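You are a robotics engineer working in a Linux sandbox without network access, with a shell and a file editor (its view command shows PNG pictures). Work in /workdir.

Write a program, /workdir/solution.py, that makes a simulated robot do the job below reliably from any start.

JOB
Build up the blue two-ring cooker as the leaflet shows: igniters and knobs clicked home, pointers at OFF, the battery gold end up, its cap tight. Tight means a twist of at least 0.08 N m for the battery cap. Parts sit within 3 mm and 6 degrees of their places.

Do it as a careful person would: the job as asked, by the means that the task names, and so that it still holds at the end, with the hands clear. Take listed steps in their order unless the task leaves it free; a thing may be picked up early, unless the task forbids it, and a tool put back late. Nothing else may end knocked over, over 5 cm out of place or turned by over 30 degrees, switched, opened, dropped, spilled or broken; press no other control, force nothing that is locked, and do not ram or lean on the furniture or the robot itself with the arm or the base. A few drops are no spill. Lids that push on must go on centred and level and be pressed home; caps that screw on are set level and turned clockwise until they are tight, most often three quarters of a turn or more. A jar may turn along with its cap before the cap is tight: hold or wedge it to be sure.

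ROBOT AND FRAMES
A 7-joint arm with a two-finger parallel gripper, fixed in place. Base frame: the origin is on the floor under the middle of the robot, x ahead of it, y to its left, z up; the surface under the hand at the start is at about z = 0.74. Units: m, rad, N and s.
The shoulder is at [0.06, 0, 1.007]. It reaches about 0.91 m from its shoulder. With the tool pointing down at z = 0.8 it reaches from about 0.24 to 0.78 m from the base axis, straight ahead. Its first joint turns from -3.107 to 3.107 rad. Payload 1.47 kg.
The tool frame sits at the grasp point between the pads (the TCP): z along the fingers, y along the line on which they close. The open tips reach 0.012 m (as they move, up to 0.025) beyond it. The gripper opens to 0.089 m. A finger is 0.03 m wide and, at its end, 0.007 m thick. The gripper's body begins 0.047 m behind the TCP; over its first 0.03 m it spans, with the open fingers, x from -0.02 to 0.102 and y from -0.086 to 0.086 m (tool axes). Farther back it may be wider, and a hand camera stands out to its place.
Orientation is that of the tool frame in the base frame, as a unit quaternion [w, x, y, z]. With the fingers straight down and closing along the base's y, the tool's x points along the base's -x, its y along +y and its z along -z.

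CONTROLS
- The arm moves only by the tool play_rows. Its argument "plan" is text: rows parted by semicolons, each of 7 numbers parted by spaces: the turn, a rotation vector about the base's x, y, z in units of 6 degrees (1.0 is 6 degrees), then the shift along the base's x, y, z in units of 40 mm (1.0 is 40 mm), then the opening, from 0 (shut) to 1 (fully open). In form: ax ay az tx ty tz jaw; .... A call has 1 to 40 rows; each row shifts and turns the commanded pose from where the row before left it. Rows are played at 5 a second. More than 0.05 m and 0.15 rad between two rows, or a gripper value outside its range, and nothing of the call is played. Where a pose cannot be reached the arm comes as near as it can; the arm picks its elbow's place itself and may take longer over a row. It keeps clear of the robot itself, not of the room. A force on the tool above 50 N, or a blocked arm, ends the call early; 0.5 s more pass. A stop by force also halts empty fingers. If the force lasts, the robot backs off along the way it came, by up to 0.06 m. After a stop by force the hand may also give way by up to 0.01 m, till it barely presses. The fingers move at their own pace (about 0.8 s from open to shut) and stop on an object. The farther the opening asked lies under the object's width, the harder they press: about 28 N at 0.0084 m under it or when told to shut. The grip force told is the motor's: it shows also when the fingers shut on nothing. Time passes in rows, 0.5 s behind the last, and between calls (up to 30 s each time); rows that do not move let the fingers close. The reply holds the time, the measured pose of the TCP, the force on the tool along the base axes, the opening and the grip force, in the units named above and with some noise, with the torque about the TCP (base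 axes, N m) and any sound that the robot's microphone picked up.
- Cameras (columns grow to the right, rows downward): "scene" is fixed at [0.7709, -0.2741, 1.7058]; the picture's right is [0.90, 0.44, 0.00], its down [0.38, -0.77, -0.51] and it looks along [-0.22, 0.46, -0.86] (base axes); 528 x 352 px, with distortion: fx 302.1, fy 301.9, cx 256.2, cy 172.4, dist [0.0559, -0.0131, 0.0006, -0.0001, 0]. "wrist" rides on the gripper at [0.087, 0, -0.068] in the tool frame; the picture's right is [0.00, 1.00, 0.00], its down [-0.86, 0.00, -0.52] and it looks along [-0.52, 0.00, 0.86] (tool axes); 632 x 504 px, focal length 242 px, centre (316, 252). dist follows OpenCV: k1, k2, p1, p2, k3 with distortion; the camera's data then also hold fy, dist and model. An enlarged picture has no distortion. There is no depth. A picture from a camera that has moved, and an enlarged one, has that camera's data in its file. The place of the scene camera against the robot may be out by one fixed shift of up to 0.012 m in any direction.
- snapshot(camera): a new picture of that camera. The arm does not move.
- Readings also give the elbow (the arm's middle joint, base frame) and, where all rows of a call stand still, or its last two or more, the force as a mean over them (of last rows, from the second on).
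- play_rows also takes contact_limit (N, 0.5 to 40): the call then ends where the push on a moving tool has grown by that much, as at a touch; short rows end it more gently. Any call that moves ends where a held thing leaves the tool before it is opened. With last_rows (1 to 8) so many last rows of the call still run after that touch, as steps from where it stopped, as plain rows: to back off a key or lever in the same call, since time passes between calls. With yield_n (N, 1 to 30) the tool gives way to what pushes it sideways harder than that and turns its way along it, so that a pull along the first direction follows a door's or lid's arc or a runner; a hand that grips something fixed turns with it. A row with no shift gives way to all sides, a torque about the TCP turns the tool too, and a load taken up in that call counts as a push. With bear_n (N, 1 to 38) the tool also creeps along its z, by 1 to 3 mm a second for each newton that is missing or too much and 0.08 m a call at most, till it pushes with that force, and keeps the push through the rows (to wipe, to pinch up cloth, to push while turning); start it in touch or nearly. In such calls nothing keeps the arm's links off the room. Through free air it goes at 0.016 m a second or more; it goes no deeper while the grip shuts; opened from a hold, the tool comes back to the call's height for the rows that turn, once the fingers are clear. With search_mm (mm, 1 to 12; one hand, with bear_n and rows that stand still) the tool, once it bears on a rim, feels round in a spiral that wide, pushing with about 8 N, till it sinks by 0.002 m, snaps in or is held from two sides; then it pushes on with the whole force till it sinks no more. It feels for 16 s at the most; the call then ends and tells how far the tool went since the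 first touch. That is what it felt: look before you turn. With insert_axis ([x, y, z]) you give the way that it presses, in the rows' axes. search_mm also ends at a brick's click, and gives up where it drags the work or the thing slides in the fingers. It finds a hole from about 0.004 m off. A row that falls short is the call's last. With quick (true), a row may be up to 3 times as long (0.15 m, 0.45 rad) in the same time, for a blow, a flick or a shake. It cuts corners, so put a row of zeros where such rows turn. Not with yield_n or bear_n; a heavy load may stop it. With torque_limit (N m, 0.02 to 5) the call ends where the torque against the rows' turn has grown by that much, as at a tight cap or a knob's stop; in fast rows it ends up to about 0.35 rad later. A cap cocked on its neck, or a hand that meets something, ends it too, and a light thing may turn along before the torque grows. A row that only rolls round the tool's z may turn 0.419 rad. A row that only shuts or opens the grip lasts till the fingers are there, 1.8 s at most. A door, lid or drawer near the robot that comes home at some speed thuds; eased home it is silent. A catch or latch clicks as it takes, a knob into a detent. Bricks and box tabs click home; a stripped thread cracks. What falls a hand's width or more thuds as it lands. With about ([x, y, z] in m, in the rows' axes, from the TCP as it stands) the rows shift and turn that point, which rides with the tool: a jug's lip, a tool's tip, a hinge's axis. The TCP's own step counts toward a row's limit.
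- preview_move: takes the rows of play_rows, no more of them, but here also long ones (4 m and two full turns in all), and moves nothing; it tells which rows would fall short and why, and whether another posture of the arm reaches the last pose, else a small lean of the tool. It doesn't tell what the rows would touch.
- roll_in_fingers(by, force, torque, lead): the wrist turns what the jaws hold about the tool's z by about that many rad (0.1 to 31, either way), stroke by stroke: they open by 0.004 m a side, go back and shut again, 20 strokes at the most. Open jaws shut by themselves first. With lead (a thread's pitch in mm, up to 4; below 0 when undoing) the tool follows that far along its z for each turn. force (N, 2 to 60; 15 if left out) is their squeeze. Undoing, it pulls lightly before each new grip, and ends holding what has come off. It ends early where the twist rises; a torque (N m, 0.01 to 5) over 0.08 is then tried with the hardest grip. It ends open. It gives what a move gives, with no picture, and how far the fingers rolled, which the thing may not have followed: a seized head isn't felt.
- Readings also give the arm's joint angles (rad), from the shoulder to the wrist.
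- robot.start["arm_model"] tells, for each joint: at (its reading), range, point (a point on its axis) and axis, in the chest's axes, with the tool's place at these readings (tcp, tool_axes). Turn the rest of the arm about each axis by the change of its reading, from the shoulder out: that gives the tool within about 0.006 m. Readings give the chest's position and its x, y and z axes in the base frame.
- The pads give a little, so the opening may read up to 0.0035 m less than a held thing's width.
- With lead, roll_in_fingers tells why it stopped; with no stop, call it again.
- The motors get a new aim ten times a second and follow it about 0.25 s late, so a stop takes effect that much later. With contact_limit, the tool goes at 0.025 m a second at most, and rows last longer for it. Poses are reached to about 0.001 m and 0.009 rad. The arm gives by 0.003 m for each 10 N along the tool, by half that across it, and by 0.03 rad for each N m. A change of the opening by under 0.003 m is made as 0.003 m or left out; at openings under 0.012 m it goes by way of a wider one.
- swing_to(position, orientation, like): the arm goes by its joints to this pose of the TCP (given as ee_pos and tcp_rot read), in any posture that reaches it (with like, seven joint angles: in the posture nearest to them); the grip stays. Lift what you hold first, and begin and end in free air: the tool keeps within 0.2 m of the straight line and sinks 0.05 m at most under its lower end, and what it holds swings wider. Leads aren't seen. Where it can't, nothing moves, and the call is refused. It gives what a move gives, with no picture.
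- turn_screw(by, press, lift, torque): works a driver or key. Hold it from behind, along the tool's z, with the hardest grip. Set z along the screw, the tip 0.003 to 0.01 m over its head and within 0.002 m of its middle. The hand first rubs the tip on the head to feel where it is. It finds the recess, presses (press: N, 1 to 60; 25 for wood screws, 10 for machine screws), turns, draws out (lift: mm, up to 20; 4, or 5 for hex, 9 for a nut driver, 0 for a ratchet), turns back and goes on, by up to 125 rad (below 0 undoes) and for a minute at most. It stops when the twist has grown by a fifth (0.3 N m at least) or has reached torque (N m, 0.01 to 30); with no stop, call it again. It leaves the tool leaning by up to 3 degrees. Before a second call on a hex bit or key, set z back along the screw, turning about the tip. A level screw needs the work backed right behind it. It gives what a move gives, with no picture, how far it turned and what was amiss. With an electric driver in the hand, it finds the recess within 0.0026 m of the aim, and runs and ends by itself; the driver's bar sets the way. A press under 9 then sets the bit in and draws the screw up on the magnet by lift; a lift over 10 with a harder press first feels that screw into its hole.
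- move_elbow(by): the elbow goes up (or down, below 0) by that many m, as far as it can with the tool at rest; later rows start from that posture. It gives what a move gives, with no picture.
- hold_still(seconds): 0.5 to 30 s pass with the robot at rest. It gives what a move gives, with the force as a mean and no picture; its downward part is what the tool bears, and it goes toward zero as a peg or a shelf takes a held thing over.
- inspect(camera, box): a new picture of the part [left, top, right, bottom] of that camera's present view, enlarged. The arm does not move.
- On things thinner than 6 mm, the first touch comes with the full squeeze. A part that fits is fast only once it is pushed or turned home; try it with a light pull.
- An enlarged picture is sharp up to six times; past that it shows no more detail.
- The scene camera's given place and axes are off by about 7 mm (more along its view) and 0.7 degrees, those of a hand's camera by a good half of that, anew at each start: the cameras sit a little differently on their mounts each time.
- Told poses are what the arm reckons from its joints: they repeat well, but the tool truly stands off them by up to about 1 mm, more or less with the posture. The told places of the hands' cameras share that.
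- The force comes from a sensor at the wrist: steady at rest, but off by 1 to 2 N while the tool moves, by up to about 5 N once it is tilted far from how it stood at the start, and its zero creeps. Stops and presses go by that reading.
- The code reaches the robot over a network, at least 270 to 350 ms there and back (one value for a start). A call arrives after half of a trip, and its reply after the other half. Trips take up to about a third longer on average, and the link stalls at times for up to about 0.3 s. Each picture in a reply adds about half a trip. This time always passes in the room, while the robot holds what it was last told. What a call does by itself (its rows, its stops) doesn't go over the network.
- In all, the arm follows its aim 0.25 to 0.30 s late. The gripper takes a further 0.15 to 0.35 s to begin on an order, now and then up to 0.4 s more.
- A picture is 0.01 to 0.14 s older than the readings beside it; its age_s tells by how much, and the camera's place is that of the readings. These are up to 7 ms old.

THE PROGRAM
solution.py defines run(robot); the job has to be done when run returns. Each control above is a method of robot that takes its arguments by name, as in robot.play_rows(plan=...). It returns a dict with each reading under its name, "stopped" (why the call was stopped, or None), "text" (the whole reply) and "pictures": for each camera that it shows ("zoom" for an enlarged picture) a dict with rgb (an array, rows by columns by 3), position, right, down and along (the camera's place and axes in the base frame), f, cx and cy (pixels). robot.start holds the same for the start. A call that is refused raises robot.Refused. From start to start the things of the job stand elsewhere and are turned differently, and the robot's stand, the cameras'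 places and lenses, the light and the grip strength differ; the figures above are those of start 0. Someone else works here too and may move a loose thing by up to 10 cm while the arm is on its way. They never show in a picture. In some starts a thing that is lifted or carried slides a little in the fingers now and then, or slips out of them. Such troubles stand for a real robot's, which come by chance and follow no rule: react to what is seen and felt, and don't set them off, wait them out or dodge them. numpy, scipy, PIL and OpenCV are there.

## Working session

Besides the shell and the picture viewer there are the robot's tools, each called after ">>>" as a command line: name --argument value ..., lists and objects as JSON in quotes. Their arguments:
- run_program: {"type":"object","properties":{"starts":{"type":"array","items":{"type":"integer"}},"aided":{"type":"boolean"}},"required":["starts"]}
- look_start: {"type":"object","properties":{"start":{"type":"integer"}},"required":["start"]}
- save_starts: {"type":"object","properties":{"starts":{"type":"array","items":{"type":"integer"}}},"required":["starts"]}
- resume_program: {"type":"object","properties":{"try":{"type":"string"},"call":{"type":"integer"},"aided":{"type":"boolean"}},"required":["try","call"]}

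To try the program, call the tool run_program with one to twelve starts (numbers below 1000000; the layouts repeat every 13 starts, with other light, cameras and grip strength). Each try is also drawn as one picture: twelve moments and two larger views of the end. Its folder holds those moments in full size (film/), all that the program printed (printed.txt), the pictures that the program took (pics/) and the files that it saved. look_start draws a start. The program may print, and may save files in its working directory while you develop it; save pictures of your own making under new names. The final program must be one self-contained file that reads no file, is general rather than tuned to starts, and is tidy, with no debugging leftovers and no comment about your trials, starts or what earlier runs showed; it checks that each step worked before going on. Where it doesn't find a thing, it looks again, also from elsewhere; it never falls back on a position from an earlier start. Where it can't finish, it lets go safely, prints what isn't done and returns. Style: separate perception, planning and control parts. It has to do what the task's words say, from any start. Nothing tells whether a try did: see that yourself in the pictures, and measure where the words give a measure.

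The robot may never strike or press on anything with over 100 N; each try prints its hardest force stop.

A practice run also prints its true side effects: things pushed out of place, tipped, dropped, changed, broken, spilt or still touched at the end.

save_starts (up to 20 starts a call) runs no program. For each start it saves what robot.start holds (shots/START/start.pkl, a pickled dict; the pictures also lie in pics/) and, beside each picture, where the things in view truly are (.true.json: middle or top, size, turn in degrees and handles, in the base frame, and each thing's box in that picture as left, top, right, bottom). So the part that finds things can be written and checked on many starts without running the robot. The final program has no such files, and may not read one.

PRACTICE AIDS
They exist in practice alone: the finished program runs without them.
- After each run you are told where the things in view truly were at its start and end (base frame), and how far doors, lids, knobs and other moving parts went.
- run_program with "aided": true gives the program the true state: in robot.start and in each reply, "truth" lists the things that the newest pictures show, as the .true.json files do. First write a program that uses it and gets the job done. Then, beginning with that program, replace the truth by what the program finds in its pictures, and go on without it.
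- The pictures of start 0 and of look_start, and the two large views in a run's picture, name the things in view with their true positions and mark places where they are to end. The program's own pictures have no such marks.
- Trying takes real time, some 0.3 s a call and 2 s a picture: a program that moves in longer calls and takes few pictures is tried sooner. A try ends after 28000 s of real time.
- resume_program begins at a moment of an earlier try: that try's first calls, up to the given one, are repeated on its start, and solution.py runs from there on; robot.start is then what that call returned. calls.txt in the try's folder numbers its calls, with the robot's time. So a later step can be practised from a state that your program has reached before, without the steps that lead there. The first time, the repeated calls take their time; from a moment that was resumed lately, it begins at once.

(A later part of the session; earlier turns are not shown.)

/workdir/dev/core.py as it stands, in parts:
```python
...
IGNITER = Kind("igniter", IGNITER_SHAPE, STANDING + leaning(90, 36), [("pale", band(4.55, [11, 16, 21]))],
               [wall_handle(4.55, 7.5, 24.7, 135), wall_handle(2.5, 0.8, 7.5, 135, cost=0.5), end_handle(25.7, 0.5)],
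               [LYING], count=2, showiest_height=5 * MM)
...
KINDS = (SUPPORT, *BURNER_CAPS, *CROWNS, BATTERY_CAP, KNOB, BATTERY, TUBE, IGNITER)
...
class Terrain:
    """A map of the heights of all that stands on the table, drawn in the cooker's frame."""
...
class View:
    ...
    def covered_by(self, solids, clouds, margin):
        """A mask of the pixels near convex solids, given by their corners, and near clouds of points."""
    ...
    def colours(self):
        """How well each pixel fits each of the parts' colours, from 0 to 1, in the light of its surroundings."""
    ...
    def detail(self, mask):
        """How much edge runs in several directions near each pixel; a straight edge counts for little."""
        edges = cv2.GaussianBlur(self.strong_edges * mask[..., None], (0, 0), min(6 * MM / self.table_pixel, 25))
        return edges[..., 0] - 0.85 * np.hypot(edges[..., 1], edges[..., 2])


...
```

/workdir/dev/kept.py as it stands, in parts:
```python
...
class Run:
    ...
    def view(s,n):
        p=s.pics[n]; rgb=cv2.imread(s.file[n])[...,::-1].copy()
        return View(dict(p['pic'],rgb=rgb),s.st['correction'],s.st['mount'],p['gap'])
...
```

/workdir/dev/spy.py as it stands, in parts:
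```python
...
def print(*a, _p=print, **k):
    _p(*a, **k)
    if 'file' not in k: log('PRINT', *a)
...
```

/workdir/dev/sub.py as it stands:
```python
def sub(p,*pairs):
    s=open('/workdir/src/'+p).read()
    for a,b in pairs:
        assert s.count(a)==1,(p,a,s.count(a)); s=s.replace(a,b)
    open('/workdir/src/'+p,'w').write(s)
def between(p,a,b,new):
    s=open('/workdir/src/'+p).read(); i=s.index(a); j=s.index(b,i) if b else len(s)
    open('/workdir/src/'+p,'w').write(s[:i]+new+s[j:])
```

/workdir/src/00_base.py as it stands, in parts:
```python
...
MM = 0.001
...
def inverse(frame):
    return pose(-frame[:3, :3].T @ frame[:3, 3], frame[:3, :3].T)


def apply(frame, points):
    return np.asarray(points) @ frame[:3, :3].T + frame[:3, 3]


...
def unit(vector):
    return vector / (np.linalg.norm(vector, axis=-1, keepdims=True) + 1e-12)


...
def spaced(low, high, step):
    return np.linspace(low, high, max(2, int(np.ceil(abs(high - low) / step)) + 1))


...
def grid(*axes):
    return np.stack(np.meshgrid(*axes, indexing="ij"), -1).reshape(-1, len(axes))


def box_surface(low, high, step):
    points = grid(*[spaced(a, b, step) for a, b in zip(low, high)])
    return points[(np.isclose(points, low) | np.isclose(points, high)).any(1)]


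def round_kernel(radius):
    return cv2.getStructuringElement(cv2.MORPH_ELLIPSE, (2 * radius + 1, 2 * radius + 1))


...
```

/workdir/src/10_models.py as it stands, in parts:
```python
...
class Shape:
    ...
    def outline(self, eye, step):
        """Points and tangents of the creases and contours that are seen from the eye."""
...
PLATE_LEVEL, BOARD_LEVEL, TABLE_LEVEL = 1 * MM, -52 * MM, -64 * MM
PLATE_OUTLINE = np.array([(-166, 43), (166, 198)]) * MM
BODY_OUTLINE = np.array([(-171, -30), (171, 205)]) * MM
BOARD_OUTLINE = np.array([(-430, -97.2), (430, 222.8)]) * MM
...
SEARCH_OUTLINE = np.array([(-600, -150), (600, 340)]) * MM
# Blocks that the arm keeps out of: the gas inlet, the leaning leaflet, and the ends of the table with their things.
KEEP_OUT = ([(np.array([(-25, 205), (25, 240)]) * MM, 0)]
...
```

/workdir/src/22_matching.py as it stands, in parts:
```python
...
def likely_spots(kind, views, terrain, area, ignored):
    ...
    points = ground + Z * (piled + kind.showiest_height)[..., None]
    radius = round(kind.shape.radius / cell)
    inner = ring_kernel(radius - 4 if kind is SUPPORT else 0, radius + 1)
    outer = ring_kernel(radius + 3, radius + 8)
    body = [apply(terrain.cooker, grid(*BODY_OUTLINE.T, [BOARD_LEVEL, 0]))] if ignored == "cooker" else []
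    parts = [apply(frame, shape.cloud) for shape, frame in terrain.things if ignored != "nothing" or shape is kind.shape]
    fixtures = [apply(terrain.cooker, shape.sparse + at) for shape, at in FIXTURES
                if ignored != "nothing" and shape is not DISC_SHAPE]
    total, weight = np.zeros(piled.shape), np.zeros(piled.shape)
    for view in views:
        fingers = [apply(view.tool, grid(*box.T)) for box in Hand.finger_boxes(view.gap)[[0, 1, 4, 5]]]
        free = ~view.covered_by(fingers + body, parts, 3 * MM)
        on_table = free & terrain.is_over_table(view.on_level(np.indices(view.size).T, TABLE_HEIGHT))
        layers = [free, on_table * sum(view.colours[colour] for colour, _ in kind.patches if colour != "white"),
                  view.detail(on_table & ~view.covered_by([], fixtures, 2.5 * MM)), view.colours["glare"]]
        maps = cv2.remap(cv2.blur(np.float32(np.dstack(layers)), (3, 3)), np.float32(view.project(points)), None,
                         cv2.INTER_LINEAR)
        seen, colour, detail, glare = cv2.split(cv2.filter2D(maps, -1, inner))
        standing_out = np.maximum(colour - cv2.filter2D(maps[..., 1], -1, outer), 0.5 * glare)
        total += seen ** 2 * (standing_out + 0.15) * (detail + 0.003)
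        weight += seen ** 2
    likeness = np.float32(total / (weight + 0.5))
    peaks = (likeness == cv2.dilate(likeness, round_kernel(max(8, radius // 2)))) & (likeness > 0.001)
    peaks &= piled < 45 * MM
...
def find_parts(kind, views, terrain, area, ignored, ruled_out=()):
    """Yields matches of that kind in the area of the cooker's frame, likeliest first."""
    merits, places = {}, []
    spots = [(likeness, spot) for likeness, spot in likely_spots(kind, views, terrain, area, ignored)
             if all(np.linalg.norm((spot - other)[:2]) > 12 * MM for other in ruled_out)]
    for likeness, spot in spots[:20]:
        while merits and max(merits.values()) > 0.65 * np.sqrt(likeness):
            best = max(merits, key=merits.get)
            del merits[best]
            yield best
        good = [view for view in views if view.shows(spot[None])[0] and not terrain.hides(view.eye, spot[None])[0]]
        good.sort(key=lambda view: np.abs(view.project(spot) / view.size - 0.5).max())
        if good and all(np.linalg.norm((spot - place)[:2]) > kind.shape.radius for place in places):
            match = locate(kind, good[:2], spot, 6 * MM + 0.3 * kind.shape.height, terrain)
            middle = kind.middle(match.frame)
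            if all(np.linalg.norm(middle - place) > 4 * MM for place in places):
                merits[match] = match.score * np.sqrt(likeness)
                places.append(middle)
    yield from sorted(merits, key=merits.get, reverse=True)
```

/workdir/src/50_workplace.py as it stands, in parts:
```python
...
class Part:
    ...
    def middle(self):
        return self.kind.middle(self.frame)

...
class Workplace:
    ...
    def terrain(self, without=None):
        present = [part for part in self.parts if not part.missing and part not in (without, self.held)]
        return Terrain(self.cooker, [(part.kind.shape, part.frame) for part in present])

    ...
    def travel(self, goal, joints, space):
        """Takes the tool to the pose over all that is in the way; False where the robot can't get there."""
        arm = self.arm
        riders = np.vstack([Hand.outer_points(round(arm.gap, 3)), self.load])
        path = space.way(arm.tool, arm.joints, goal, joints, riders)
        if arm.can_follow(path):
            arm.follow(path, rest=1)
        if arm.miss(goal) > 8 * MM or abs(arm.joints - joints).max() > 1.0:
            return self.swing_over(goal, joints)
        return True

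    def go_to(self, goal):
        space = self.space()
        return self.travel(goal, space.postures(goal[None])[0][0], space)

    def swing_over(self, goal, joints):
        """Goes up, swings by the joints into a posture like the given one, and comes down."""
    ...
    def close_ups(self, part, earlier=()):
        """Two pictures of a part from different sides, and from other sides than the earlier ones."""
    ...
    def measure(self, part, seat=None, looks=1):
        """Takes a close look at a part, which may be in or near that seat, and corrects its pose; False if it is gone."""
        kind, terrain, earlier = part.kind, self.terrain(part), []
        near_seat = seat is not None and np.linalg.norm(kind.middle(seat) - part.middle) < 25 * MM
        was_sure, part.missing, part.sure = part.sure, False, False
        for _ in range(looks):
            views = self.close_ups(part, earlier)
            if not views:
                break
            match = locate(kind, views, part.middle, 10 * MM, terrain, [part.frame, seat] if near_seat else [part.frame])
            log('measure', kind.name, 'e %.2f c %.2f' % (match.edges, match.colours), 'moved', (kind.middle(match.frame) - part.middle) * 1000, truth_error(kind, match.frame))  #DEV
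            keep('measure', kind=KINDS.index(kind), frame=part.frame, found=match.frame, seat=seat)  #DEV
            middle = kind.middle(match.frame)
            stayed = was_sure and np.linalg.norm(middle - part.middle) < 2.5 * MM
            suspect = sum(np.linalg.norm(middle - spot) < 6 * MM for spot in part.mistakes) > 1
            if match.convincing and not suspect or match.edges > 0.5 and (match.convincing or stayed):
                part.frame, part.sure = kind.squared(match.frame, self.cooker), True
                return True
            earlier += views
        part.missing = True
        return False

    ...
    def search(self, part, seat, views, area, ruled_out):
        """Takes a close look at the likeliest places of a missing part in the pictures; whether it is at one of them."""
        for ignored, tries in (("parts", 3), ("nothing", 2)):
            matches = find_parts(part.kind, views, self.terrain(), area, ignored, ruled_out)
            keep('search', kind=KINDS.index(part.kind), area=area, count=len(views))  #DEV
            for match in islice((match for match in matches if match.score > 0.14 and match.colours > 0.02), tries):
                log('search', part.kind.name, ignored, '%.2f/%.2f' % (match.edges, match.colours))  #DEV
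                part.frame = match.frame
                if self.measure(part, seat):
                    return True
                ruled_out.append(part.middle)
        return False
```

View /workdir/dev/a.png

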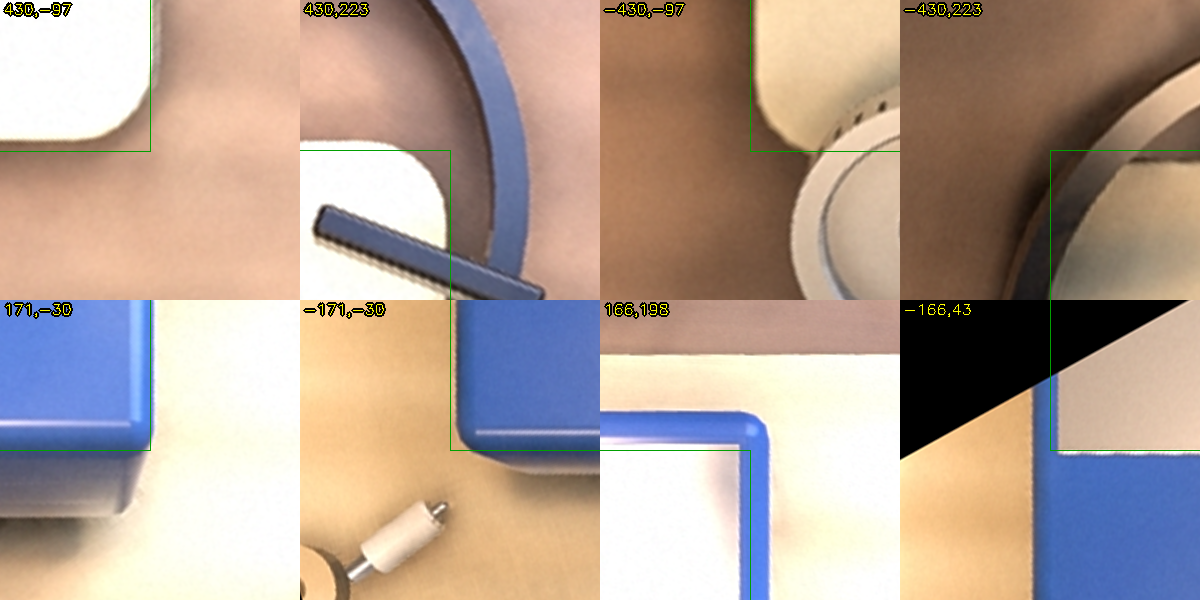

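```bash
cd /workdir/dev; export OMP_NUM_THREADS=1 OPENBLAS_NUM_THREADS=1
cat > e_tmp.py <<'E'
from sub import *
sub('00_base.py',("""def round_kernel(radius):""","""def rim_points(outline, radius, level):
    \"\"\"Points round a level rectangle with rounded corners.\"\"\"
    low, high = np.c_[outline, [level, level]]
    points = box_surface(low, np.r_[high[:2], level + 1], 1.5 * MM) 
    return points


def round_kernel(radius):"""))
between('00_base.py','def rim_points(','def round_kernel(','''def rim_points(outline, radius, level):
    """Points round a level rectangle with rounded corners."""
    (left, front), (right, back) = outline
    points = np.vstack([grid(spaced(left, right, MM), [front, back]), grid([left, right], spaced(front, back, MM))])
    centres = np.clip(points, outline[0] + radius, outline[1] - radius)
    return np.c_[centres + radius * unit(points - centres), np.full(len(points), level)]


''')
sub('10_models.py',("""# Blocks that the arm""","""RIMS = np.vstack([rim_points(BOARD_OUTLINE, 14 * MM, BOARD_LEVEL), rim_points(BOARD_OUTLINE, 14 * MM, TABLE_LEVEL),
                  rim_points(BODY_OUTLINE, 6 * MM, 0), rim_points(PLATE_OUTLINE, 0, PLATE_LEVEL)])
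# Blocks that the arm"""))
sub('22_matching.py',
("""        layers = [free, on_table * sum(view.colours[colour] for colour, _ in kind.patches if colour != "white"),
                  view.detail(on_table & ~view.covered_by([], fixtures, 2.5 * MM)), view.colours["glare"]]
""","""        unexplained = ~view.covered_by([], fixtures, 2.5 * MM) * np.where(view.covered_by([], rims, 4 * MM), 0.3, 1)
        layers = [free, on_table * sum(view.colours[colour] for colour, _ in kind.patches if colour != "white"),
                  view.detail(on_table * unexplained), view.colours["glare"]]
"""),
("""    total, weight = np.zeros(piled.shape), np.zeros(piled.shape)
""","""    rims = [apply(terrain.cooker, RIMS)] if ignored != "nothing" else []
    total, weight = np.zeros(piled.shape), np.zeros(piled.shape)
"""),
("""            if all(np.linalg.norm(middle - place) > 4 * MM for place in places):""","""            if all(np.linalg.norm(middle - place) > 4 * MM for place in (*places, *ruled_out)):"""))
sub('50_workplace.py',
("""(("parts", 3), ("nothing", 2))""","""(("parts", 2), ("cooker", 2), ("nothing", 2))"""),
("""        for _ in range(looks):
            views = self.close_ups(part, earlier)""","""        for look in range(1, 4):
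            views = self.close_ups(part, earlier)"""),
("""                return True
            earlier += views
""","""                return True
            if match.edges > 0.36 and match.colours > 0.1:
                part.frame = match.frame
            elif look >= looks:
                break
            earlier += views
"""),
("""                if self.measure(part, seat):
                    return True
                ruled_out.append(part.middle)
""","""                if self.measure(part, seat):
                    return True
                ruled_out.append(part.kind.middle(match.frame))
"""))
E
python3 e_tmp.py; cd ..; python3 dev/build.py; python3 dev/lint.py; cd dev
cat > s3.py <<'E'
"""s3.py RUNS gains: igniter only; margin of the second true candidate over the best false one."""
from kept import *
from multiprocessing import Pool
from itertools import islice
def one(a):
    d,gain=a; R=Run(d); s0=R.states[0]; ns=[n for n in sorted(R.pics) if n<=s0['n']][-10:]; V=[R.view(n) for n in ns]; C=R.st['cooker']
    for v in V: v.rgb=np.clip(v.rgb*gain,0,255).astype(np.uint8)
    T=np.unique(np.round([t['centre'] for n in ns for t in R.pics[n]['truth'] if t['name']=='spark igniter'],3),axis=0)
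    terr=Terrain(C,[(KINDS[k].shape,f) for k,f,m,_ in s0['parts'] if not m and KINDS[k] is not IGNITER])
    err=lambda m:np.linalg.norm(T-IGNITER.middle(m.frame),axis=1).min()*1000
    g=find_parts(IGNITER,V,terr,SEARCH_OUTLINE,'cooker'); ms=list(islice(g,2))
    if max(map(err,ms))>10: print(d[-11:],gain,' '.join('%.2f/%.2f%s'%(m.edges,m.colours,'*' if err(m)<10 else '@%.0f,%.0f'%tuple(apply(inverse(C),IGNITER.middle(m.frame))[:2]*1000)) for m in ms+list(islice(g,4))),flush=True)
if __name__=='__main__':
    D=[d for p in sys.argv[1].split(',') for d in sorted(glob.glob('/workdir/runs/'+p+'*')) if os.path.exists(d+'/states.pkl')]
    A=[(d,float(g)) for g in sys.argv[2].split(',') for d in D]; Pool(2).map(one,A,1); print(len(A),'done')
E
time timeout 570 python3 s3.py 017,018,019,021 1
```

```text
built 2223 lines
undefined set()
unused {'run'}
long []
47 done
real	1m51.890s
user	3m29.516s
sys	0m3.045s
```

```bash
cd /workdir && ls && wc -l src/* solution.py && ls runs | tail -20
```

```text
dev
pics
runs
shots
solution.py
src
start0
   139 src/00_base.py
   233 src/10_models.py
    78 src/11_grips.py
   171 src/12_kinds.py
    87 src/14_terrain.py
    61 src/15_kinematics.py
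   227 src/20_cameras.py
   298 src/22_matching.py
    65 src/30_space.py
   138 src/32_grasps.py
   173 src/40_control.py
   227 src/50_workplace.py
   218 src/55_handling.py
   132 src/60_job.py
  2223 solution.py
  4470 total
019_start58
019_start59
019_start60
019_start61
019_start62
019_start63
020_start59
021_start65
021_start66
021_start67
021_start68
021_start69
021_start70
021_start71
021_start72
021_start73
021_start74
021_start76
021_start77
022_start76
```

```bash
cd /workdir && cat src/00_base* src/10_models* src/11_grips* src/12_kinds*
```

```text
"""Builds up the two-ring cooker in the order of its leaflet.

Sections: geometry, models of the things, perception, planning, control, and the job itself.
Lengths are in metres and poses are 4 x 4 matrices; only the tables of shapes are in millimetres.
"""
from dataclasses import dataclass, field, replace
from functools import cached_property, lru_cache
from itertools import islice

import cv2
import numpy as np
from numpy.lib.stride_tricks import sliding_window_view
from scipy.optimize import least_squares
from scipy.spatial.distance import cdist
from scipy.spatial.transform import Rotation

MM = 0.001
DEG = np.pi / 180
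X, Y, Z = np.eye(3)
TABLE_HEIGHT = 0.74


class Trouble(Exception):
    """A move did not work out and may be tried anew; the message tells what was seen or felt."""


class Slipped(Trouble):
    """The held part has left the fingers."""


class Stuck(Exception):
    """The job can't go on."""


# ======================================================================================
# Geometry
# ======================================================================================

def turn(vector):
    return Rotation.from_rotvec(vector).as_matrix()


def turn_vector(matrix):
    return Rotation.from_matrix(matrix).as_rotvec()


def pose(position=(0, 0, 0), rotation=None):
    result = np.eye(4)
    result[:3, 3] = position
    if rotation is not None:
        result[:3, :3] = rotation
    return result


def inverse(frame):
    return pose(-frame[:3, :3].T @ frame[:3, 3], frame[:3, :3].T)


def apply(frame, points):
    return np.asarray(points) @ frame[:3, :3].T + frame[:3, 3]


def carried(frames, points):
    """The points as each of many frames places them."""
    return points @ frames[:, :3, :3].transpose(0, 2, 1) + frames[:, None, :3, 3]


def shifted(frame, offset):
    return pose(frame[:3, 3] + offset, frame[:3, :3])


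def nudge(step):
    """The pose of a step given as a shift followed by a rotation vector."""
    return pose(step[:3], turn(step[3:6]))


def unit(vector):
    return vector / (np.linalg.norm(vector, axis=-1, keepdims=True) + 1e-12)


def angle_between(a, b):
    return np.arccos(np.clip(np.sum(unit(a) * unit(b), axis=-1), -1, 1))


def level_direction(azimuth):
    return np.array([np.cos(azimuth), np.sin(azimuth), 0.0])


def direction_at(azimuth, rise):
    return np.cos(rise) * level_direction(azimuth) + np.sin(rise) * Z


def shortest_turn(a, b):
    """The smallest rotation that takes direction a to direction b."""
    axis = np.cross(a, b)
    if np.linalg.norm(axis) < 1e-9:
        axis = np.cross(a, X if abs(a[0]) < 0.9 else Y)
    return turn(unit(axis) * angle_between(a, b))


def spaced(low, high, step):
    return np.linspace(low, high, max(2, int(np.ceil(abs(high - low) / step)) + 1))


def around(count):
    return np.arange(count) * 2 * np.pi / count


def grid(*axes):
    return np.stack(np.meshgrid(*axes, indexing="ij"), -1).reshape(-1, len(axes))


def box_surface(low, high, step):
    points = grid(*[spaced(a, b, step) for a, b in zip(low, high)])
    return points[(np.isclose(points, low) | np.isclose(points, high)).any(1)]


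def rim_points(outline, radius, level):
    """Points round a level rectangle with rounded corners."""
    (left, front), (right, back) = outline
    points = np.vstack([grid(spaced(left, right, MM), [front, back]), grid([left, right], spaced(front, back, MM))])
    centres = np.clip(points, outline[0] + radius, outline[1] - radius)
    return np.c_[centres + radius * unit(points - centres), np.full(len(points), level)]


def round_kernel(radius):
    return cv2.getStructuringElement(cv2.MORPH_ELLIPSE, (2 * radius + 1, 2 * radius + 1))


def ring_kernel(inner, outer):
    """A filter that averages over a ring of cells."""
    distances = np.hypot(*np.mgrid[-outer:outer + 1, -outer:outer + 1])
    ring = np.float32((distances >= inner) & (distances <= outer))
    return ring / ring.sum()


FINGERS_DOWN = np.diag([-1.0, 1.0, -1.0])


# ======================================================================================
# Models: the parts, the cooker and the hand
# ======================================================================================

class Shape:
    """A solid: a (radius, height) profile turned about z, with bars and painted lines on it."""

    CELL = 0.1 * MM

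    def __init__(self, profile, bars=(), lines=()):
        self.profile = np.array(profile, float) * MM
        self.bars = np.array(bars, float).reshape(-1, 2, 3) * MM
        self.lines = np.concatenate([np.array(lines, float).reshape(-1, 2, 3) * MM, self._bar_edges()])
        self.radius = self.profile[:, 0].max()
        self.height = max([self.profile[:, 1].max(), *self.bars[:, 1, 2]])
        self.middle = Z * self.height / 2
        widest = self.profile[self.profile[:, 0] == self.radius, 1]
        self.flip = pose(Z * (widest.min() + widest.max()), turn(X * np.pi))  # turns it over and keeps its widest wall
        self.size = np.hypot(2 * self.radius, self.height)
        self.grain = float(np.clip(self.size / 70, 0.4 * MM, 1.2 * MM))
        self.cloud = self._surface(self.grain)
        self.sparse = self._surface(max(2 * MM, self.size / 30))
        self._section = self._draw_section()
        self._steps = np.r_[np.arange(0.4, 2.1, 0.4) * MM, spaced(2.5 * MM, self.size, self.size / 45)]

    def _bar_edges(self):
        edges = []
        for bar in self.bars:
            corners = grid(*bar.T)
            edges += [(a, b) for i, a in enumerate(corners) for b in corners[:i] if np.sum(a != b) == 1]
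        return np.array(edges).reshape(-1, 2, 3)

    def _surface(self, step):
        points = [box_surface(low, high, step) for low, high in self.bars]
        for a, b in zip(self.profile, np.roll(self.profile, -1, 0)):
            for share in np.linspace(0, 1, int(np.linalg.norm(b - a) / step) + 1, endpoint=False):
                radius, height = a + share * (b - a)
                angles = around(int(2 * np.pi * radius / step) + 1)
                points.append(np.c_[radius * np.cos(angles), radius * np.sin(angles), 0 * angles + height])
        return np.vstack(points)

    def _draw_section(self):
        section = np.zeros((int(self.height / self.CELL) + 12, int(self.radius / self.CELL) + 6), np.uint8)
        cv2.fillPoly(section, [np.round(self.profile / self.CELL + [0, 5]).astype(np.int32)], 1)
        return cv2.erode(section, np.ones((5, 5)), borderValue=1) > 0

    def contains(self, points):
        rows, columns = self._section.shape
        row = np.clip(points[..., 2] / self.CELL + 5.5, 0, rows - 1).astype(int)
        column = np.minimum(np.hypot(points[..., 0], points[..., 1]) / self.CELL + 0.5, columns - 1).astype(int)
        inside = self._section[row, column]
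        for low, high in self.bars + np.array([[0.2 * MM], [-0.2 * MM]]):
            within = np.ones_like(inside)
            for axis in range(3):
                within &= (points[..., axis] > low[axis]) & (points[..., axis] < high[axis])
            inside |= within
        return inside

    def outline(self, eye, step):
        """Points and tangents of the creases and contours that are seen from the eye."""
        points, tangents = [], []
        lines = list(self.lines)
        distance, azimuth = np.hypot(eye[0], eye[1]), np.arctan2(eye[1], eye[0])
        for (radius, height), (next_radius, next_height) in zip(self.profile, np.roll(self.profile, -1, 0)):
            if radius == 0:
                continue
            angles = around(int(2 * np.pi * radius / step) + 4)
            points.append(np.c_[radius * np.cos(angles), radius * np.sin(angles), 0 * angles + height])
            tangents.append(np.c_[-np.sin(angles), np.cos(angles), 0 * angles])
            if next_radius == radius and next_height > height and distance > radius:
                for side in (1, -1):
                    foot = radius * level_direction(azimuth + side * np.arccos(radius / distance))
                    lines.append((foot + Z * height, foot + Z * next_height))
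        for a, b in lines:
            count = int(np.linalg.norm(b - a) / step) + 1
            points.append(a + np.outer((np.arange(count) + 0.5) / count, b - a))
            tangents.append(np.tile(unit(b - a), (count, 1)))
        points, tangents = np.vstack(points), np.vstack(tangents)
        seen = self.shows(eye, points) & (abs(np.sum(unit(eye - points) * tangents, axis=1)) < 0.97)
        return points[seen], tangents[seen]

    def shows(self, eye, points):
        return ~self.contains(points[:, None] + unit(eye - points)[:, None] * self._steps[:, None]).any(1)

    def on_silhouette(self, eye, points):
        """Whether the line of sight only grazes the solid at each point."""
        return ~self.contains(points[:, None] - unit(eye - points)[:, None] * self._steps[2::2, None]).any(1)


def crown_shape(radius):
    wall, recess, spigot = radius, radius - 6, radius - 7.4
    return Shape([(8.8, 0), (spigot, 0), (spigot, 5.9), (wall, 5.9), (wall, 18), (recess + 1.05, 18),
                  (recess, 16.95), (recess, 11.45), (8.8, 11.45)])


def burner_cap_shape(radius):
    wall, spigot = radius, radius - 6.4
    return Shape([(9.7, 0), (spigot, 0), (spigot, 6), (wall, 6), (wall, 12.35), (wall - 0.7, 13.4), (0, 14.2), (0, 6),
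                  (9.7, 6)])


def support_shape():
    bars = [np.sort(np.round(bar @ turn(Z * azimuth).T, 3), axis=0) for azimuth in around(4)
            for bar in ([(67.7, -2.6, 10), (73.7, 2.6, 43.2)], [(34.6, -2.6, 43.2), (73.7, 2.6, 54.1)])]
    return Shape([(66.4, 0), (73, 0), (73, 10), (66.4, 10)], bars)


def cup_shape(radius):
    return Shape([(0, 0), (radius, 0), (radius, 12), (radius - 3.1, 12), (radius - 4.1, 11), (radius - 4.1, 0.1),
                  (4, 0.1), (4, 6.5), (2.5, 8), (0, 8)])


IGNITER_SHAPE = Shape([(0, 0), (1.7, 0), (2.5, 0.8), (2.5, 7.5), (4.55, 7.5), (4.55, 24.7), (3.5, 25.7),
                       (1.25, 25.7), (1.25, 29), (0, 29)])
TUBE_SHAPE = Shape([(5.4, 0), (8.03, 0), (8.03, 22.1), (5.4, 22.1), (4.4, 21), (4.4, 1.1)])
BATTERY_SHAPE = Shape([(0, 0), (7, 0), (7, 35.7), (7, 48.7), (2.7, 48.9), (2.7, 50.1), (0, 50.1)])
BATTERY_CAP_SHAPE = Shape([(12.3, 0), (14.6, 0), (14.6, 22.9), (13.7, 24.1), (7.9, 24.1), (7.9, 26.5), (0, 27),
                           (0, 22), (11.2, 22), (11.2, 1)])
KNOB_SHAPE = Shape([(3.5, 0), (17.05, 0), (17.05, 7), (0, 7), (0, 6), (3.5, 6)],
                   [[(-16.1, -5.2, 7), (16.1, 5.2, 22)]],
                   [[(3, side, 22.2), (15, side, 22.2)] for side in (-1.35, 1.35)]
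                   + [[(end, -1.35, 22.2), (end, 1.35, 22.2)] for end in (3, 15)])
SOCKET_SHAPE = Shape([(0, 0), (6, 0), (6, 8), (3.7, 8), (2.7, 7), (2.7, 0.1), (0, 0.1)])
SPINDLE_SHAPE = Shape([(0, 0), (3, 0), (3, 11), (2, 12), (0, 12)])
WELL_SHAPE = Shape([(7.7, 0), (10.9, 0), (10.9, 12), (8.95, 12), (7.7, 10.75)])
SMALL_HOLDER_SHAPE = Shape([(2.9, 0), (11, 0), (11, 8.7), (2.9, 8.7)])
LARGE_HOLDER_SHAPE = Shape([(7.8, 0), (13, 0), (13, 13.9), (7.8, 13.9)])
DISC_SHAPE = Shape([(0, 0), (65, 0), (62, 3.7), (0, 3.7)])

# The cooker's frame lies on its panel midway between the spindles: x to the small ring, y to the back.
PANEL_DOTS = np.array([(-112.1, 0.8, 0.1), (-105.1, -20.75, 0.1), (55.9, 0.8, 0.1), (62.9, -20.75, 0.1)]) * MM
BURNERS = np.array([(-84, 121, 4.7), (84, 121, 4.7)]) * MM
SOCKETS = np.array([(-46.6, 121, 4.7), (53.5, 121, 4.7)]) * MM
SPINDLES = np.array([(-84, 0, 0), (84, 0, 0)]) * MM
WELL = np.array([0, 5.0, 0]) * MM
PLATE_LEVEL, BOARD_LEVEL, TABLE_LEVEL = 1 * MM, -52 * MM, -64 * MM
PLATE_OUTLINE = np.array([(-166, 43), (166, 198)]) * MM
BODY_OUTLINE = np.array([(-171, -30), (171, 205)]) * MM
BOARD_OUTLINE = np.array([(-430, -97.2), (430, 222.8)]) * MM
TABLE_FRONT = -140 * MM
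SEARCH_OUTLINE = np.array([(-600, -150), (600, 340)]) * MM
RIMS = np.vstack([rim_points(BOARD_OUTLINE, 14 * MM, BOARD_LEVEL), rim_points(BOARD_OUTLINE, 14 * MM, TABLE_LEVEL),
                  rim_points(BODY_OUTLINE, 6 * MM, 0), rim_points(PLATE_OUTLINE, 0, PLATE_LEVEL)])
# Blocks that the arm keeps out of: the gas inlet, the leaning leaflet, and the ends of the table with their things.
KEEP_OUT = ([(np.array([(-25, 205), (25, 240)]) * MM, 0)]
            + [(np.array([(-290, front), (260, 590)]) * MM, level * MM)
               for front, level in ((238, 30), (285, 120), (330, 215))]
            + [(np.array([(left, -140), (left + 170, 590)]) * MM, 20 * MM) for left in (-800, 630)])
CUP_SHAPES = (cup_shape(26.1), cup_shape(19.1))
FIXTURES = ([(shape, at) for shape, at in zip(CUP_SHAPES, BURNERS)] + [(WELL_SHAPE, WELL)]
            + [(SOCKET_SHAPE, at) for at in SOCKETS] + [(SPINDLE_SHAPE, at) for at in SPINDLES]
            + [(DISC_SHAPE, at - Z * DISC_SHAPE.height) for at in BURNERS]
            + [(SMALL_HOLDER_SHAPE, np.array([side * 225.1 * MM, -57.2 * MM, BOARD_LEVEL])) for side in (-1, 1)]
            + [(LARGE_HOLDER_SHAPE, np.array([-60.3 * MM, -72.3 * MM, BOARD_LEVEL]))])


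class Hand:
    """The gripper with its camera, in the tool frame."""

    OPEN = 88.8 * MM
    SIDE_ROOM = 3.5 * MM
    HALF_WIDTH = 16.5 * MM
    CORNER = 4 * MM
    THICKNESS = 6.5 * MM
    BODY = np.array([[(-28, -54, -85), (28, 54, -49)], [(-40, -52, -210), (40, 52, -85)],
                     [(-62, -21, -130), (-35, 21, -80)], [(74, -17, -110), (114, 17, -66)],
                     [(35, -8, -135), (80, 8, -92)]]) * MM

    @staticmethod
    def reach(gap):
        """How far the fingertips stand beyond the TCP; they swing on links."""
        return np.sqrt((54 * MM) ** 2 - (gap / 2 - 9.5 * MM) ** 2) - 28.9 * MM

    @classmethod
    def finger_boxes(cls, gap):
        """Plate, rib and links of both fingers."""
        inner, outer, tip = gap / 2, gap / 2 + cls.THICKNESS, cls.reach(gap)
        right = np.array([[(-cls.HALF_WIDTH, inner, tip - 42 * MM), (cls.HALF_WIDTH, outer, tip)],
                          [(-8.5 * MM, outer, tip - 42 * MM), (8.5 * MM, outer + 6 * MM, tip - 9 * MM)],
                          [(-15 * MM, inner, -60 * MM), (15 * MM, outer + 12 * MM, tip - 40 * MM)],
                          [(-9 * MM, outer, -80 * MM), (9 * MM, outer + 46 * MM - 0.13 * gap, tip - 55 * MM)]])
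        return np.concatenate([right, np.sort(right * [1, -1, 1], axis=1)])

    @classmethod
    @lru_cache(maxsize=64)
    def finger_points(cls, gap):
        """Points on the outer ends of the fingers, whose corners are rounded."""
        boxes = cls.finger_boxes(gap)
        points = np.vstack([box_surface(low, high, 3.3 * MM) for low, high in boxes[[0, 1, 4, 5]]])
        centres = np.c_[np.sign(points[:, 0]) * (cls.HALF_WIDTH - cls.CORNER), points[:, 1],
                        np.full(len(points), cls.reach(gap) - cls.CORNER)]
        corner = (abs(points[:, 0]) > abs(centres[:, 0])) & (points[:, 2] > centres[:, 2])
        points[corner] = centres[corner] + cls.CORNER * unit(points[corner] - centres[corner])
        rim = (abs(points[:, 0]) > cls.HALF_WIDTH - 1e-6) | corner | (points[:, 2] > cls.reach(gap) - 14 * MM)
< truncated lines 334-352 >
... closing_points(cls, width):
        """Points on the fingers as they stand open round a thing of that width, and on their tips once shut on it."""
        shut = cls.finger_points(width)
        return np.vstack([cls.finger_points(cls.opening_for(width)), shut[shut[:, 2] > cls.reach(width) - 3 * MM]])

    @classmethod
    def on_pads(cls, points, gap):
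        """Which points lie between the pads, well away from their edges."""
        beyond = np.stack([abs(points[..., 0]) - cls.HALF_WIDTH, points[..., 2] - cls.reach(gap)]) + cls.CORNER
        return (np.hypot(*np.maximum(beyond, 0)) < cls.CORNER - MM) & (points[..., 2] > cls.reach(gap) - 34 * MM)

    @classmethod
    def hides(cls, eye, points, gap, margin):
        """Which of the points the fingers or the palm hide from the eye."""
        boxes = np.concatenate([cls.finger_boxes(gap), cls.BODY[:1]]) + np.array([[-margin], [margin]])
        rays = points - eye
        shares = (boxes[:, :, None] - eye) / np.where(abs(rays) < 1e-9, 1e-9, rays)
        enter, leave = shares.min(1).max(-1), shares.max(1).min(-1)
        return ((enter < leave) & (enter < 1) & (leave > 0)).any(0)


@dataclass(eq=False)
class Handle:
    """Two opposite faces of a part. In each of its `frames` the fingers close along y and bear on the `spots`."""

    width: float
    spots: np.ndarray
    frames: np.ndarray
    rotations: np.ndarray
    cost: float = 0.0
    whole: bool = False                 # whether the pads must cover all of the spots


def tilted_tools(steepest, rolls=(0,)):
    """Rotations of the tool that close along y and lean by up to that many degrees from straight down."""
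    tilts = np.arange(-steepest, steepest + 1, 7.5) * DEG
    return np.array([turn(Y * tilt) @ FINGERS_DOWN @ turn(Z * roll) for roll in rolls for tilt in tilts])


def yawed(count):
    return np.array([pose(rotation=turn(Z * yaw)) for yaw in around(count)])


def wall_handle(radius, low, high, steepest, frames=yawed(24), cost=0.0):
    spots = grid([0], [0], spaced(low, high, 0.5)) * MM
    return Handle(2 * radius * MM, spots, frames, tilted_tools(steepest), cost)


def bar_handle(thickness, lengthwise, upward, steepest, frames):
    spots = grid(spaced(*lengthwise, 2), [0], spaced(*upward, 1.2)) * MM
    return Handle(thickness * MM, spots, frames, tilted_tools(steepest, (0, np.pi)))


def end_handle(length, radius):
    """The two ends of a lying part, by which it can be fetched from beside a wall."""
    spots = grid([-radius, radius], [-length / 2, length / 2], [-radius, radius]) * MM
    frames = yawed(24) @ pose(Z * length / 2 * MM, turn(X * np.pi / 2))
    rolls = np.array([0, -6, 6, -12, 12, 180, 174, 186, 168, 192]) * DEG
    return Handle(length * MM, spots, frames, tilted_tools(0, rolls), 2.4, whole=True)


class Grips:
    """The ways to hold a part by a handle with one rotation of the tool: the tool's places, and a cost for each."""

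    LEAST_HOLD = 3 * MM

    def __init__(self, shape, handle, rotation):
        self.handle, self.rotation = handle, rotation
        reach, spots = Hand.reach(handle.width), handle.spots @ rotation * [1, 0, 1]
        middle, half = spots.mean(0), np.ptp(spots, axis=0) / 2
        step = np.clip(shape.size / 20, 1.25 * MM, 2.5 * MM)
        steps = int((Hand.HALF_WIDTH + half[0]) / step)
        places = middle - grid(np.arange(-steps, steps + 1) * step, [0],
                               reach - np.arange(MM - half[2], max(half[2] + 5 * MM, 14 * MM), max(MM, half[2] / 12)))
        held = Hand.on_pads(spots - places[:, None], handle.width)
        shares = held / np.maximum(1, held.sum(1, keepdims=True))
        centres = shares @ spots
        lengths = np.sqrt(12 * np.maximum(0, shares @ np.sum(spots ** 2, axis=1) - np.sum(centres ** 2, axis=1)))
        cloud = apply(inverse(handle.frames[0]), shape.sparse) @ rotation
        good = (held.all(1) if handle.whole else lengths > self.LEAST_HOLD) & ~self._strikes(cloud, places)
        off_pad = abs(centres - places)[:, 0] / Hand.HALF_WIDTH
        lever = np.linalg.norm(centres - cloud.mean(0), axis=1)
        weakness = lengths / 0.02 if handle.whole else 12 * MM / np.maximum(lengths, self.LEAST_HOLD)
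        costs = handle.cost + weakness + 0.3 * off_pad + lever / 0.1
        self.places, self.costs = places[good] @ rotation.T, costs[good]

    def _strikes(self, cloud, places):
        """Whether the part, given along the tool's axes, is in the way of the hand as that comes to each place."""
        width, margin = self.handle.width, np.array([[-1, 0, -1000], [1, 0, 1]]) * MM
        gaps = [Hand.opening_for(width) + MM] + ([] if self.handle.whole else [width + 2 * MM])
        fingers = [Hand.finger_boxes(gap) + margin for gap in gaps]
        struck = np.zeros(len(places), bool)
        for low, high in np.concatenate([*fingers, Hand.BODY + 8 * margin]):
            beside = cloud[(cloud[:, 1] > low[1]) & (cloud[:, 1] < high[1])]
            across, along = (beside[:, axis] - places[:, axis, None] for axis in (0, 2))
            struck |= ((across > low[0]) & (across < high[0]) & (along < high[2])).any(1)
        return struck


def upright(yaws=(0,)):
    return list(turn(np.outer(yaws, Z)))


def leaning(angle, count, yaws=(0,), sweep=2 * np.pi):
    return [turn(level_direction(azimuth) * angle * DEG) @ rotation
            for azimuth in around(count) * sweep / (2 * np.pi) for rotation in upright(yaws)]


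def tipped(axis, angle, count):
    """A part turned over about one of its own axes, either way, and facing in `count` directions."""
    return [yaw @ turn(axis * side * angle * DEG) for side in (1, -1) for yaw in upright(around(count))]


def band(radius, heights, count=8):
    return np.array([radius * level_direction(azimuth) + Z * height
                     for height in heights for azimuth in around(count)]) * MM


@dataclass(eq=False)
class Kind:
    """One sort of part: what it looks like, how it may rest and how it can be held."""

    name: str
    shape: Shape
    rests: list                         # the rotations in which it is looked for
    patches: list                       # colours, each with points that have it
    handles: list
    layovers: list                      # sets of rotations in which it can be set down, the seat's neighbour first
    alike: np.ndarray = field(default_factory=lambda: yawed(24))    # turns that make no difference to it
    count: int = 1
    showiest_height: float = 12 * MM

    @cached_property
    def grips(self):
        every = [Grips(self.shape, handle, rotation) for handle in self.handles for rotation in handle.rotations]
        return [grips for grips in every if len(grips.costs)]

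    def middle(self, frame):
        return apply(frame, self.shape.middle)

    def resting(self, rotation, point):
        """Its pose with that rotation, standing on the level of the point with its middle over it."""
        lowest = ((self.shape.sparse - self.shape.middle) @ rotation[2]).min()
        return pose(point - Z * lowest - rotation @ self.shape.middle, rotation)

    def settled(self, frame):
        """Where it comes to rest when it is let go in that pose: from a lean it drops back onto its foot."""
        if not 20 * DEG < angle_between(frame[:3, 2], Z) < 75 * DEG:
            return frame
        points = apply(frame, self.shape.sparse)
        hinge = points[points[:, 2].argmin()]
        dropped = pose(hinge, shortest_turn(frame[:3, 2], Z)) @ pose(-hinge) @ frame
        return self.resting(dropped[:3, :3], np.r_[self.middle(dropped)[:2], hinge[2]])

    def squared(self, frame, cooker):
        """The same pose of a round part with its y level, and along the cooker's where it stands upright."""
        if len(self.alike) < 24:
            return frame
        axis = frame[:3, 2]
        x = unit(np.cross(np.cross(Z, axis) if abs(axis[2]) < 0.99 else cooker[:3, 1], axis))
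        return pose(frame[:3, 3], np.c_[x, np.cross(axis, x), axis])


STANDING, LYING, OVERTURNED = upright(), leaning(90, 12), leaning(180, 1)
KNOB_YAWS, SUPPORT_YAWS = around(20), around(22) / 4
DISC_RESTS = STANDING + OVERTURNED + [rotation for angle, count in ((12, 6), (24, 12), (36, 18), (60, 24), (90, 30),
                                                                    (156, 12), (168, 6))
                                      for rotation in leaning(angle, count)]
DISC_LAYOVERS = [STANDING, leaning(70, 12), OVERTURNED]
KNOB_RESTS = (upright(KNOB_YAWS) + leaning(27, 10, KNOB_YAWS) + leaning(39, 14, KNOB_YAWS)
              + leaning(180, 1, KNOB_YAWS)
              + [rotation for axis, angles in ((X, (65, 87, 108, 128, 154)), (Y, (65, 93.6, 120, 154)))
                 for angle in angles for rotation in tipped(axis, angle, 20)])
SUPPORT_RESTS = upright(SUPPORT_YAWS) + leaning(8.5, 8, SUPPORT_YAWS) + leaning(18, 12, SUPPORT_YAWS[::2])
EITHER_END_UP = np.concatenate([yawed(24), yawed(24) @ pose(Z * TUBE_SHAPE.height, turn(Y * np.pi))])


def crown_kind(name, radius):
    patches = [("pale", np.r_[band(radius - 2.5, [18], 16), band(radius - 3.5, [5.9], 16)])]
    return Kind(name, crown_shape(radius), DISC_RESTS, patches, [wall_handle(radius, 5.9, 18, 142.5)], DISC_LAYOVERS)


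def burner_cap_kind(name, radius):
    patches = [("dark", np.r_[band(radius - 3, [13.5], 16), band(radius - 9, [0], 16)])]
    return Kind(name, burner_cap_shape(radius), DISC_RESTS, patches, [wall_handle(radius, 6, 12.35, 142.5)],
                DISC_LAYOVERS)


IGNITER = Kind("igniter", IGNITER_SHAPE, STANDING + leaning(90, 36), [("pale", band(4.55, [11, 16, 21]))],
               [wall_handle(4.55, 7.5, 24.7, 135), wall_handle(2.5, 0.8, 7.5, 135, cost=0.5), end_handle(25.7, 0.5)],
               [LYING], count=2, showiest_height=5 * MM)
TUBE = Kind("mixing tube", TUBE_SHAPE, STANDING + leaning(30, 10) + leaning(55, 16) + leaning(90, 18, sweep=np.pi),
            [("brass", np.r_[band(8.03, [4, 11, 18]), band(6.7, [0, 22.1])])],
            [wall_handle(8.03, 0, 22.1, 90, EITHER_END_UP), end_handle(22.1, 2.5)], [STANDING, LYING],
            EITHER_END_UP, count=2)
CROWNS = (crown_kind("large crown", 29), crown_kind("small crown", 22))
BURNER_CAPS = (burner_cap_kind("large burner cap", 29), burner_cap_kind("small burner cap", 22))
SUPPORT = Kind("pan support", support_shape(), SUPPORT_RESTS,
               [("dark", np.r_[band(70, [10], 20), band(45, [54.1], 4), band(62, [54.1], 4)])],
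               [bar_handle(6, (34.6, 73.7), (43.2, 54.1), 60, yawed(4))], [upright(around(3) / 4)], yawed(4), count=2)
BATTERY = Kind("battery", BATTERY_SHAPE, STANDING + leaning(90, 40) + OVERTURNED,
               [("green", band(7, [18, 24, 30])), ("brass", np.r_[band(7, [39, 45]), band(5, [48.8])])],
               [wall_handle(7, 0, 48.7, 135), end_handle(50.1, 1)], [STANDING, LYING], showiest_height=25 * MM)
BATTERY_CAP = Kind("battery cap", BATTERY_CAP_SHAPE, STANDING + leaning(90, 30) + OVERTURNED,
                   [("red", np.r_[band(14.6, [5, 12, 19]), band(11, [24.1])])],
                   [wall_handle(14.6, 0, 22.9, 135)], [STANDING, LYING])
KNOB = Kind("knob", KNOB_SHAPE, KNOB_RESTS,
            [("dark", np.r_[band(14, [0, 7], 12), np.array([(x, 0, 22) for x in (-13, -9, -5)]) * MM]),
             ("white", np.array([(x, 0, 22) for x in (6, 9, 12)]) * MM)],
            [bar_handle(12, (-16.1, 16.1), (7, 22), 127.5, yawed(1)),
             *[wall_handle(17.05, 0, 7, 142.5, frame[None], cost=3) for frame in yawed(4)[1::2]]],
            [upright(around(4)), tipped(X, 45, 4) + tipped(Y, 45, 4), tipped(X, 128, 4) + tipped(Y, 93.6, 4)],
            yawed(1), count=2)
KINDS = (SUPPORT, *BURNER_CAPS, *CROWNS, BATTERY_CAP, KNOB, BATTERY, TUBE, IGNITER)


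@dataclass(eq=False)
class Place:
    """A pose that a part is to be put in, and how the hand may hold it there."""

    frame: np.ndarray
    slack: float = 0.0                  # how far above the pose it may be let go
    slant: float = 90 * DEG             # how far the tool may lean
    on_axis: bool = False               # whether the tool must stand on the part's axis


@dataclass(eq=False)
class Step:
    """One line of the leaflet: a part, its seat in the cooker's frame, and what takes it there."""

    name: str
    kind: Kind
    seat: Place
    fixture: tuple                      # the shape that takes the part, and its place
    depth: float                        # the part's way from its first touch of the fixture to its seat
    fastening: str = ""                 # "click" or "thread"
    proud: float = 0.0                  # how far it stands above its seat until it is fastened
    covers: "Step" = None               # the step whose part it hides

    def misfit(self, frame):
        """How far a part, in the cooker's frame, is beside and above the seat, and by what angle it is turned."""
        offset = self.kind.middle(frame) - self.kind.middle(self.seat.frame)
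        angles = angle_between((frame @ self.kind.alike)[:, :3, 2], Z)
        if len(self.kind.alike) < 24:
            angles = np.maximum(angles, angle_between((frame @ self.kind.alike)[:, :3, 0], self.seat.frame[:3, 0]))
        return np.hypot(*offset[:2]), offset[2], angles.min()


def leaflet_steps():
    def seat(position, slack, slant, yaw=0, on_axis=False):
        return Place(pose(position, turn(Z * yaw * DEG)), slack * MM, slant * DEG, on_axis)

    sides = ("left", "right")
    crown_rise, cap_rise = Z * 6.1 * MM, Z * 18.1 * MM
    igniters = [Step(f"{side} igniter", IGNITER, seat(at + Z * 0.4 * MM, 2, 50), (SOCKET_SHAPE, at), 7.6 * MM,
                     "click", 1.4 * MM) for side, at in zip(sides, SOCKETS)]
    tubes = [Step(f"{side} mixing tube", TUBE, seat(at, 2, 30), (cup, at), 8 * MM)
             for side, cup, at in zip(sides, CUP_SHAPES, BURNERS)]
    crowns = [Step(kind.name, kind, seat(at + crown_rise, 0, 45), (cup, at), 16 * MM, covers=tube)
              for kind, cup, at, tube in zip(CROWNS, CUP_SHAPES, BURNERS, tubes)]
    caps = [Step(kind.name, kind, seat(at + cap_rise, 2, 45), (crown.kind.shape, at + crown_rise), 6 * MM, covers=crown)
            for kind, at, crown in zip(BURNER_CAPS, BURNERS, crowns)]
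    supports = [Step(f"{side} pan support", SUPPORT, seat(np.r_[at[:2], PLATE_LEVEL], 0, 60, 45),
                     (cap.kind.shape, at + cap_rise), 4 * MM) for side, at, cap in zip(sides, BURNERS, caps)]
    battery = Step("battery", BATTERY, seat(WELL - Z * 24 * MM, 12, 45), (WELL_SHAPE, WELL), 36 * MM)
    battery_cap = Step("battery cap", BATTERY_CAP, seat(WELL + Z * 6.2 * MM, 0, 3, on_axis=True), (WELL_SHAPE, WELL),
                       5.8 * MM, "thread", 3.8 * MM, covers=battery)
    knobs = [Step(f"{side} knob", KNOB, seat(at + Z * 0.8 * MM, 0, 30, 90), (SPINDLE_SHAPE, at), 11.2 * MM,
                  "click", 1.3 * MM) for side, at in zip(sides, SPINDLES)]
    return [*igniters, *tubes, *crowns, *caps, *supports, battery, battery_cap, *knobs]
```

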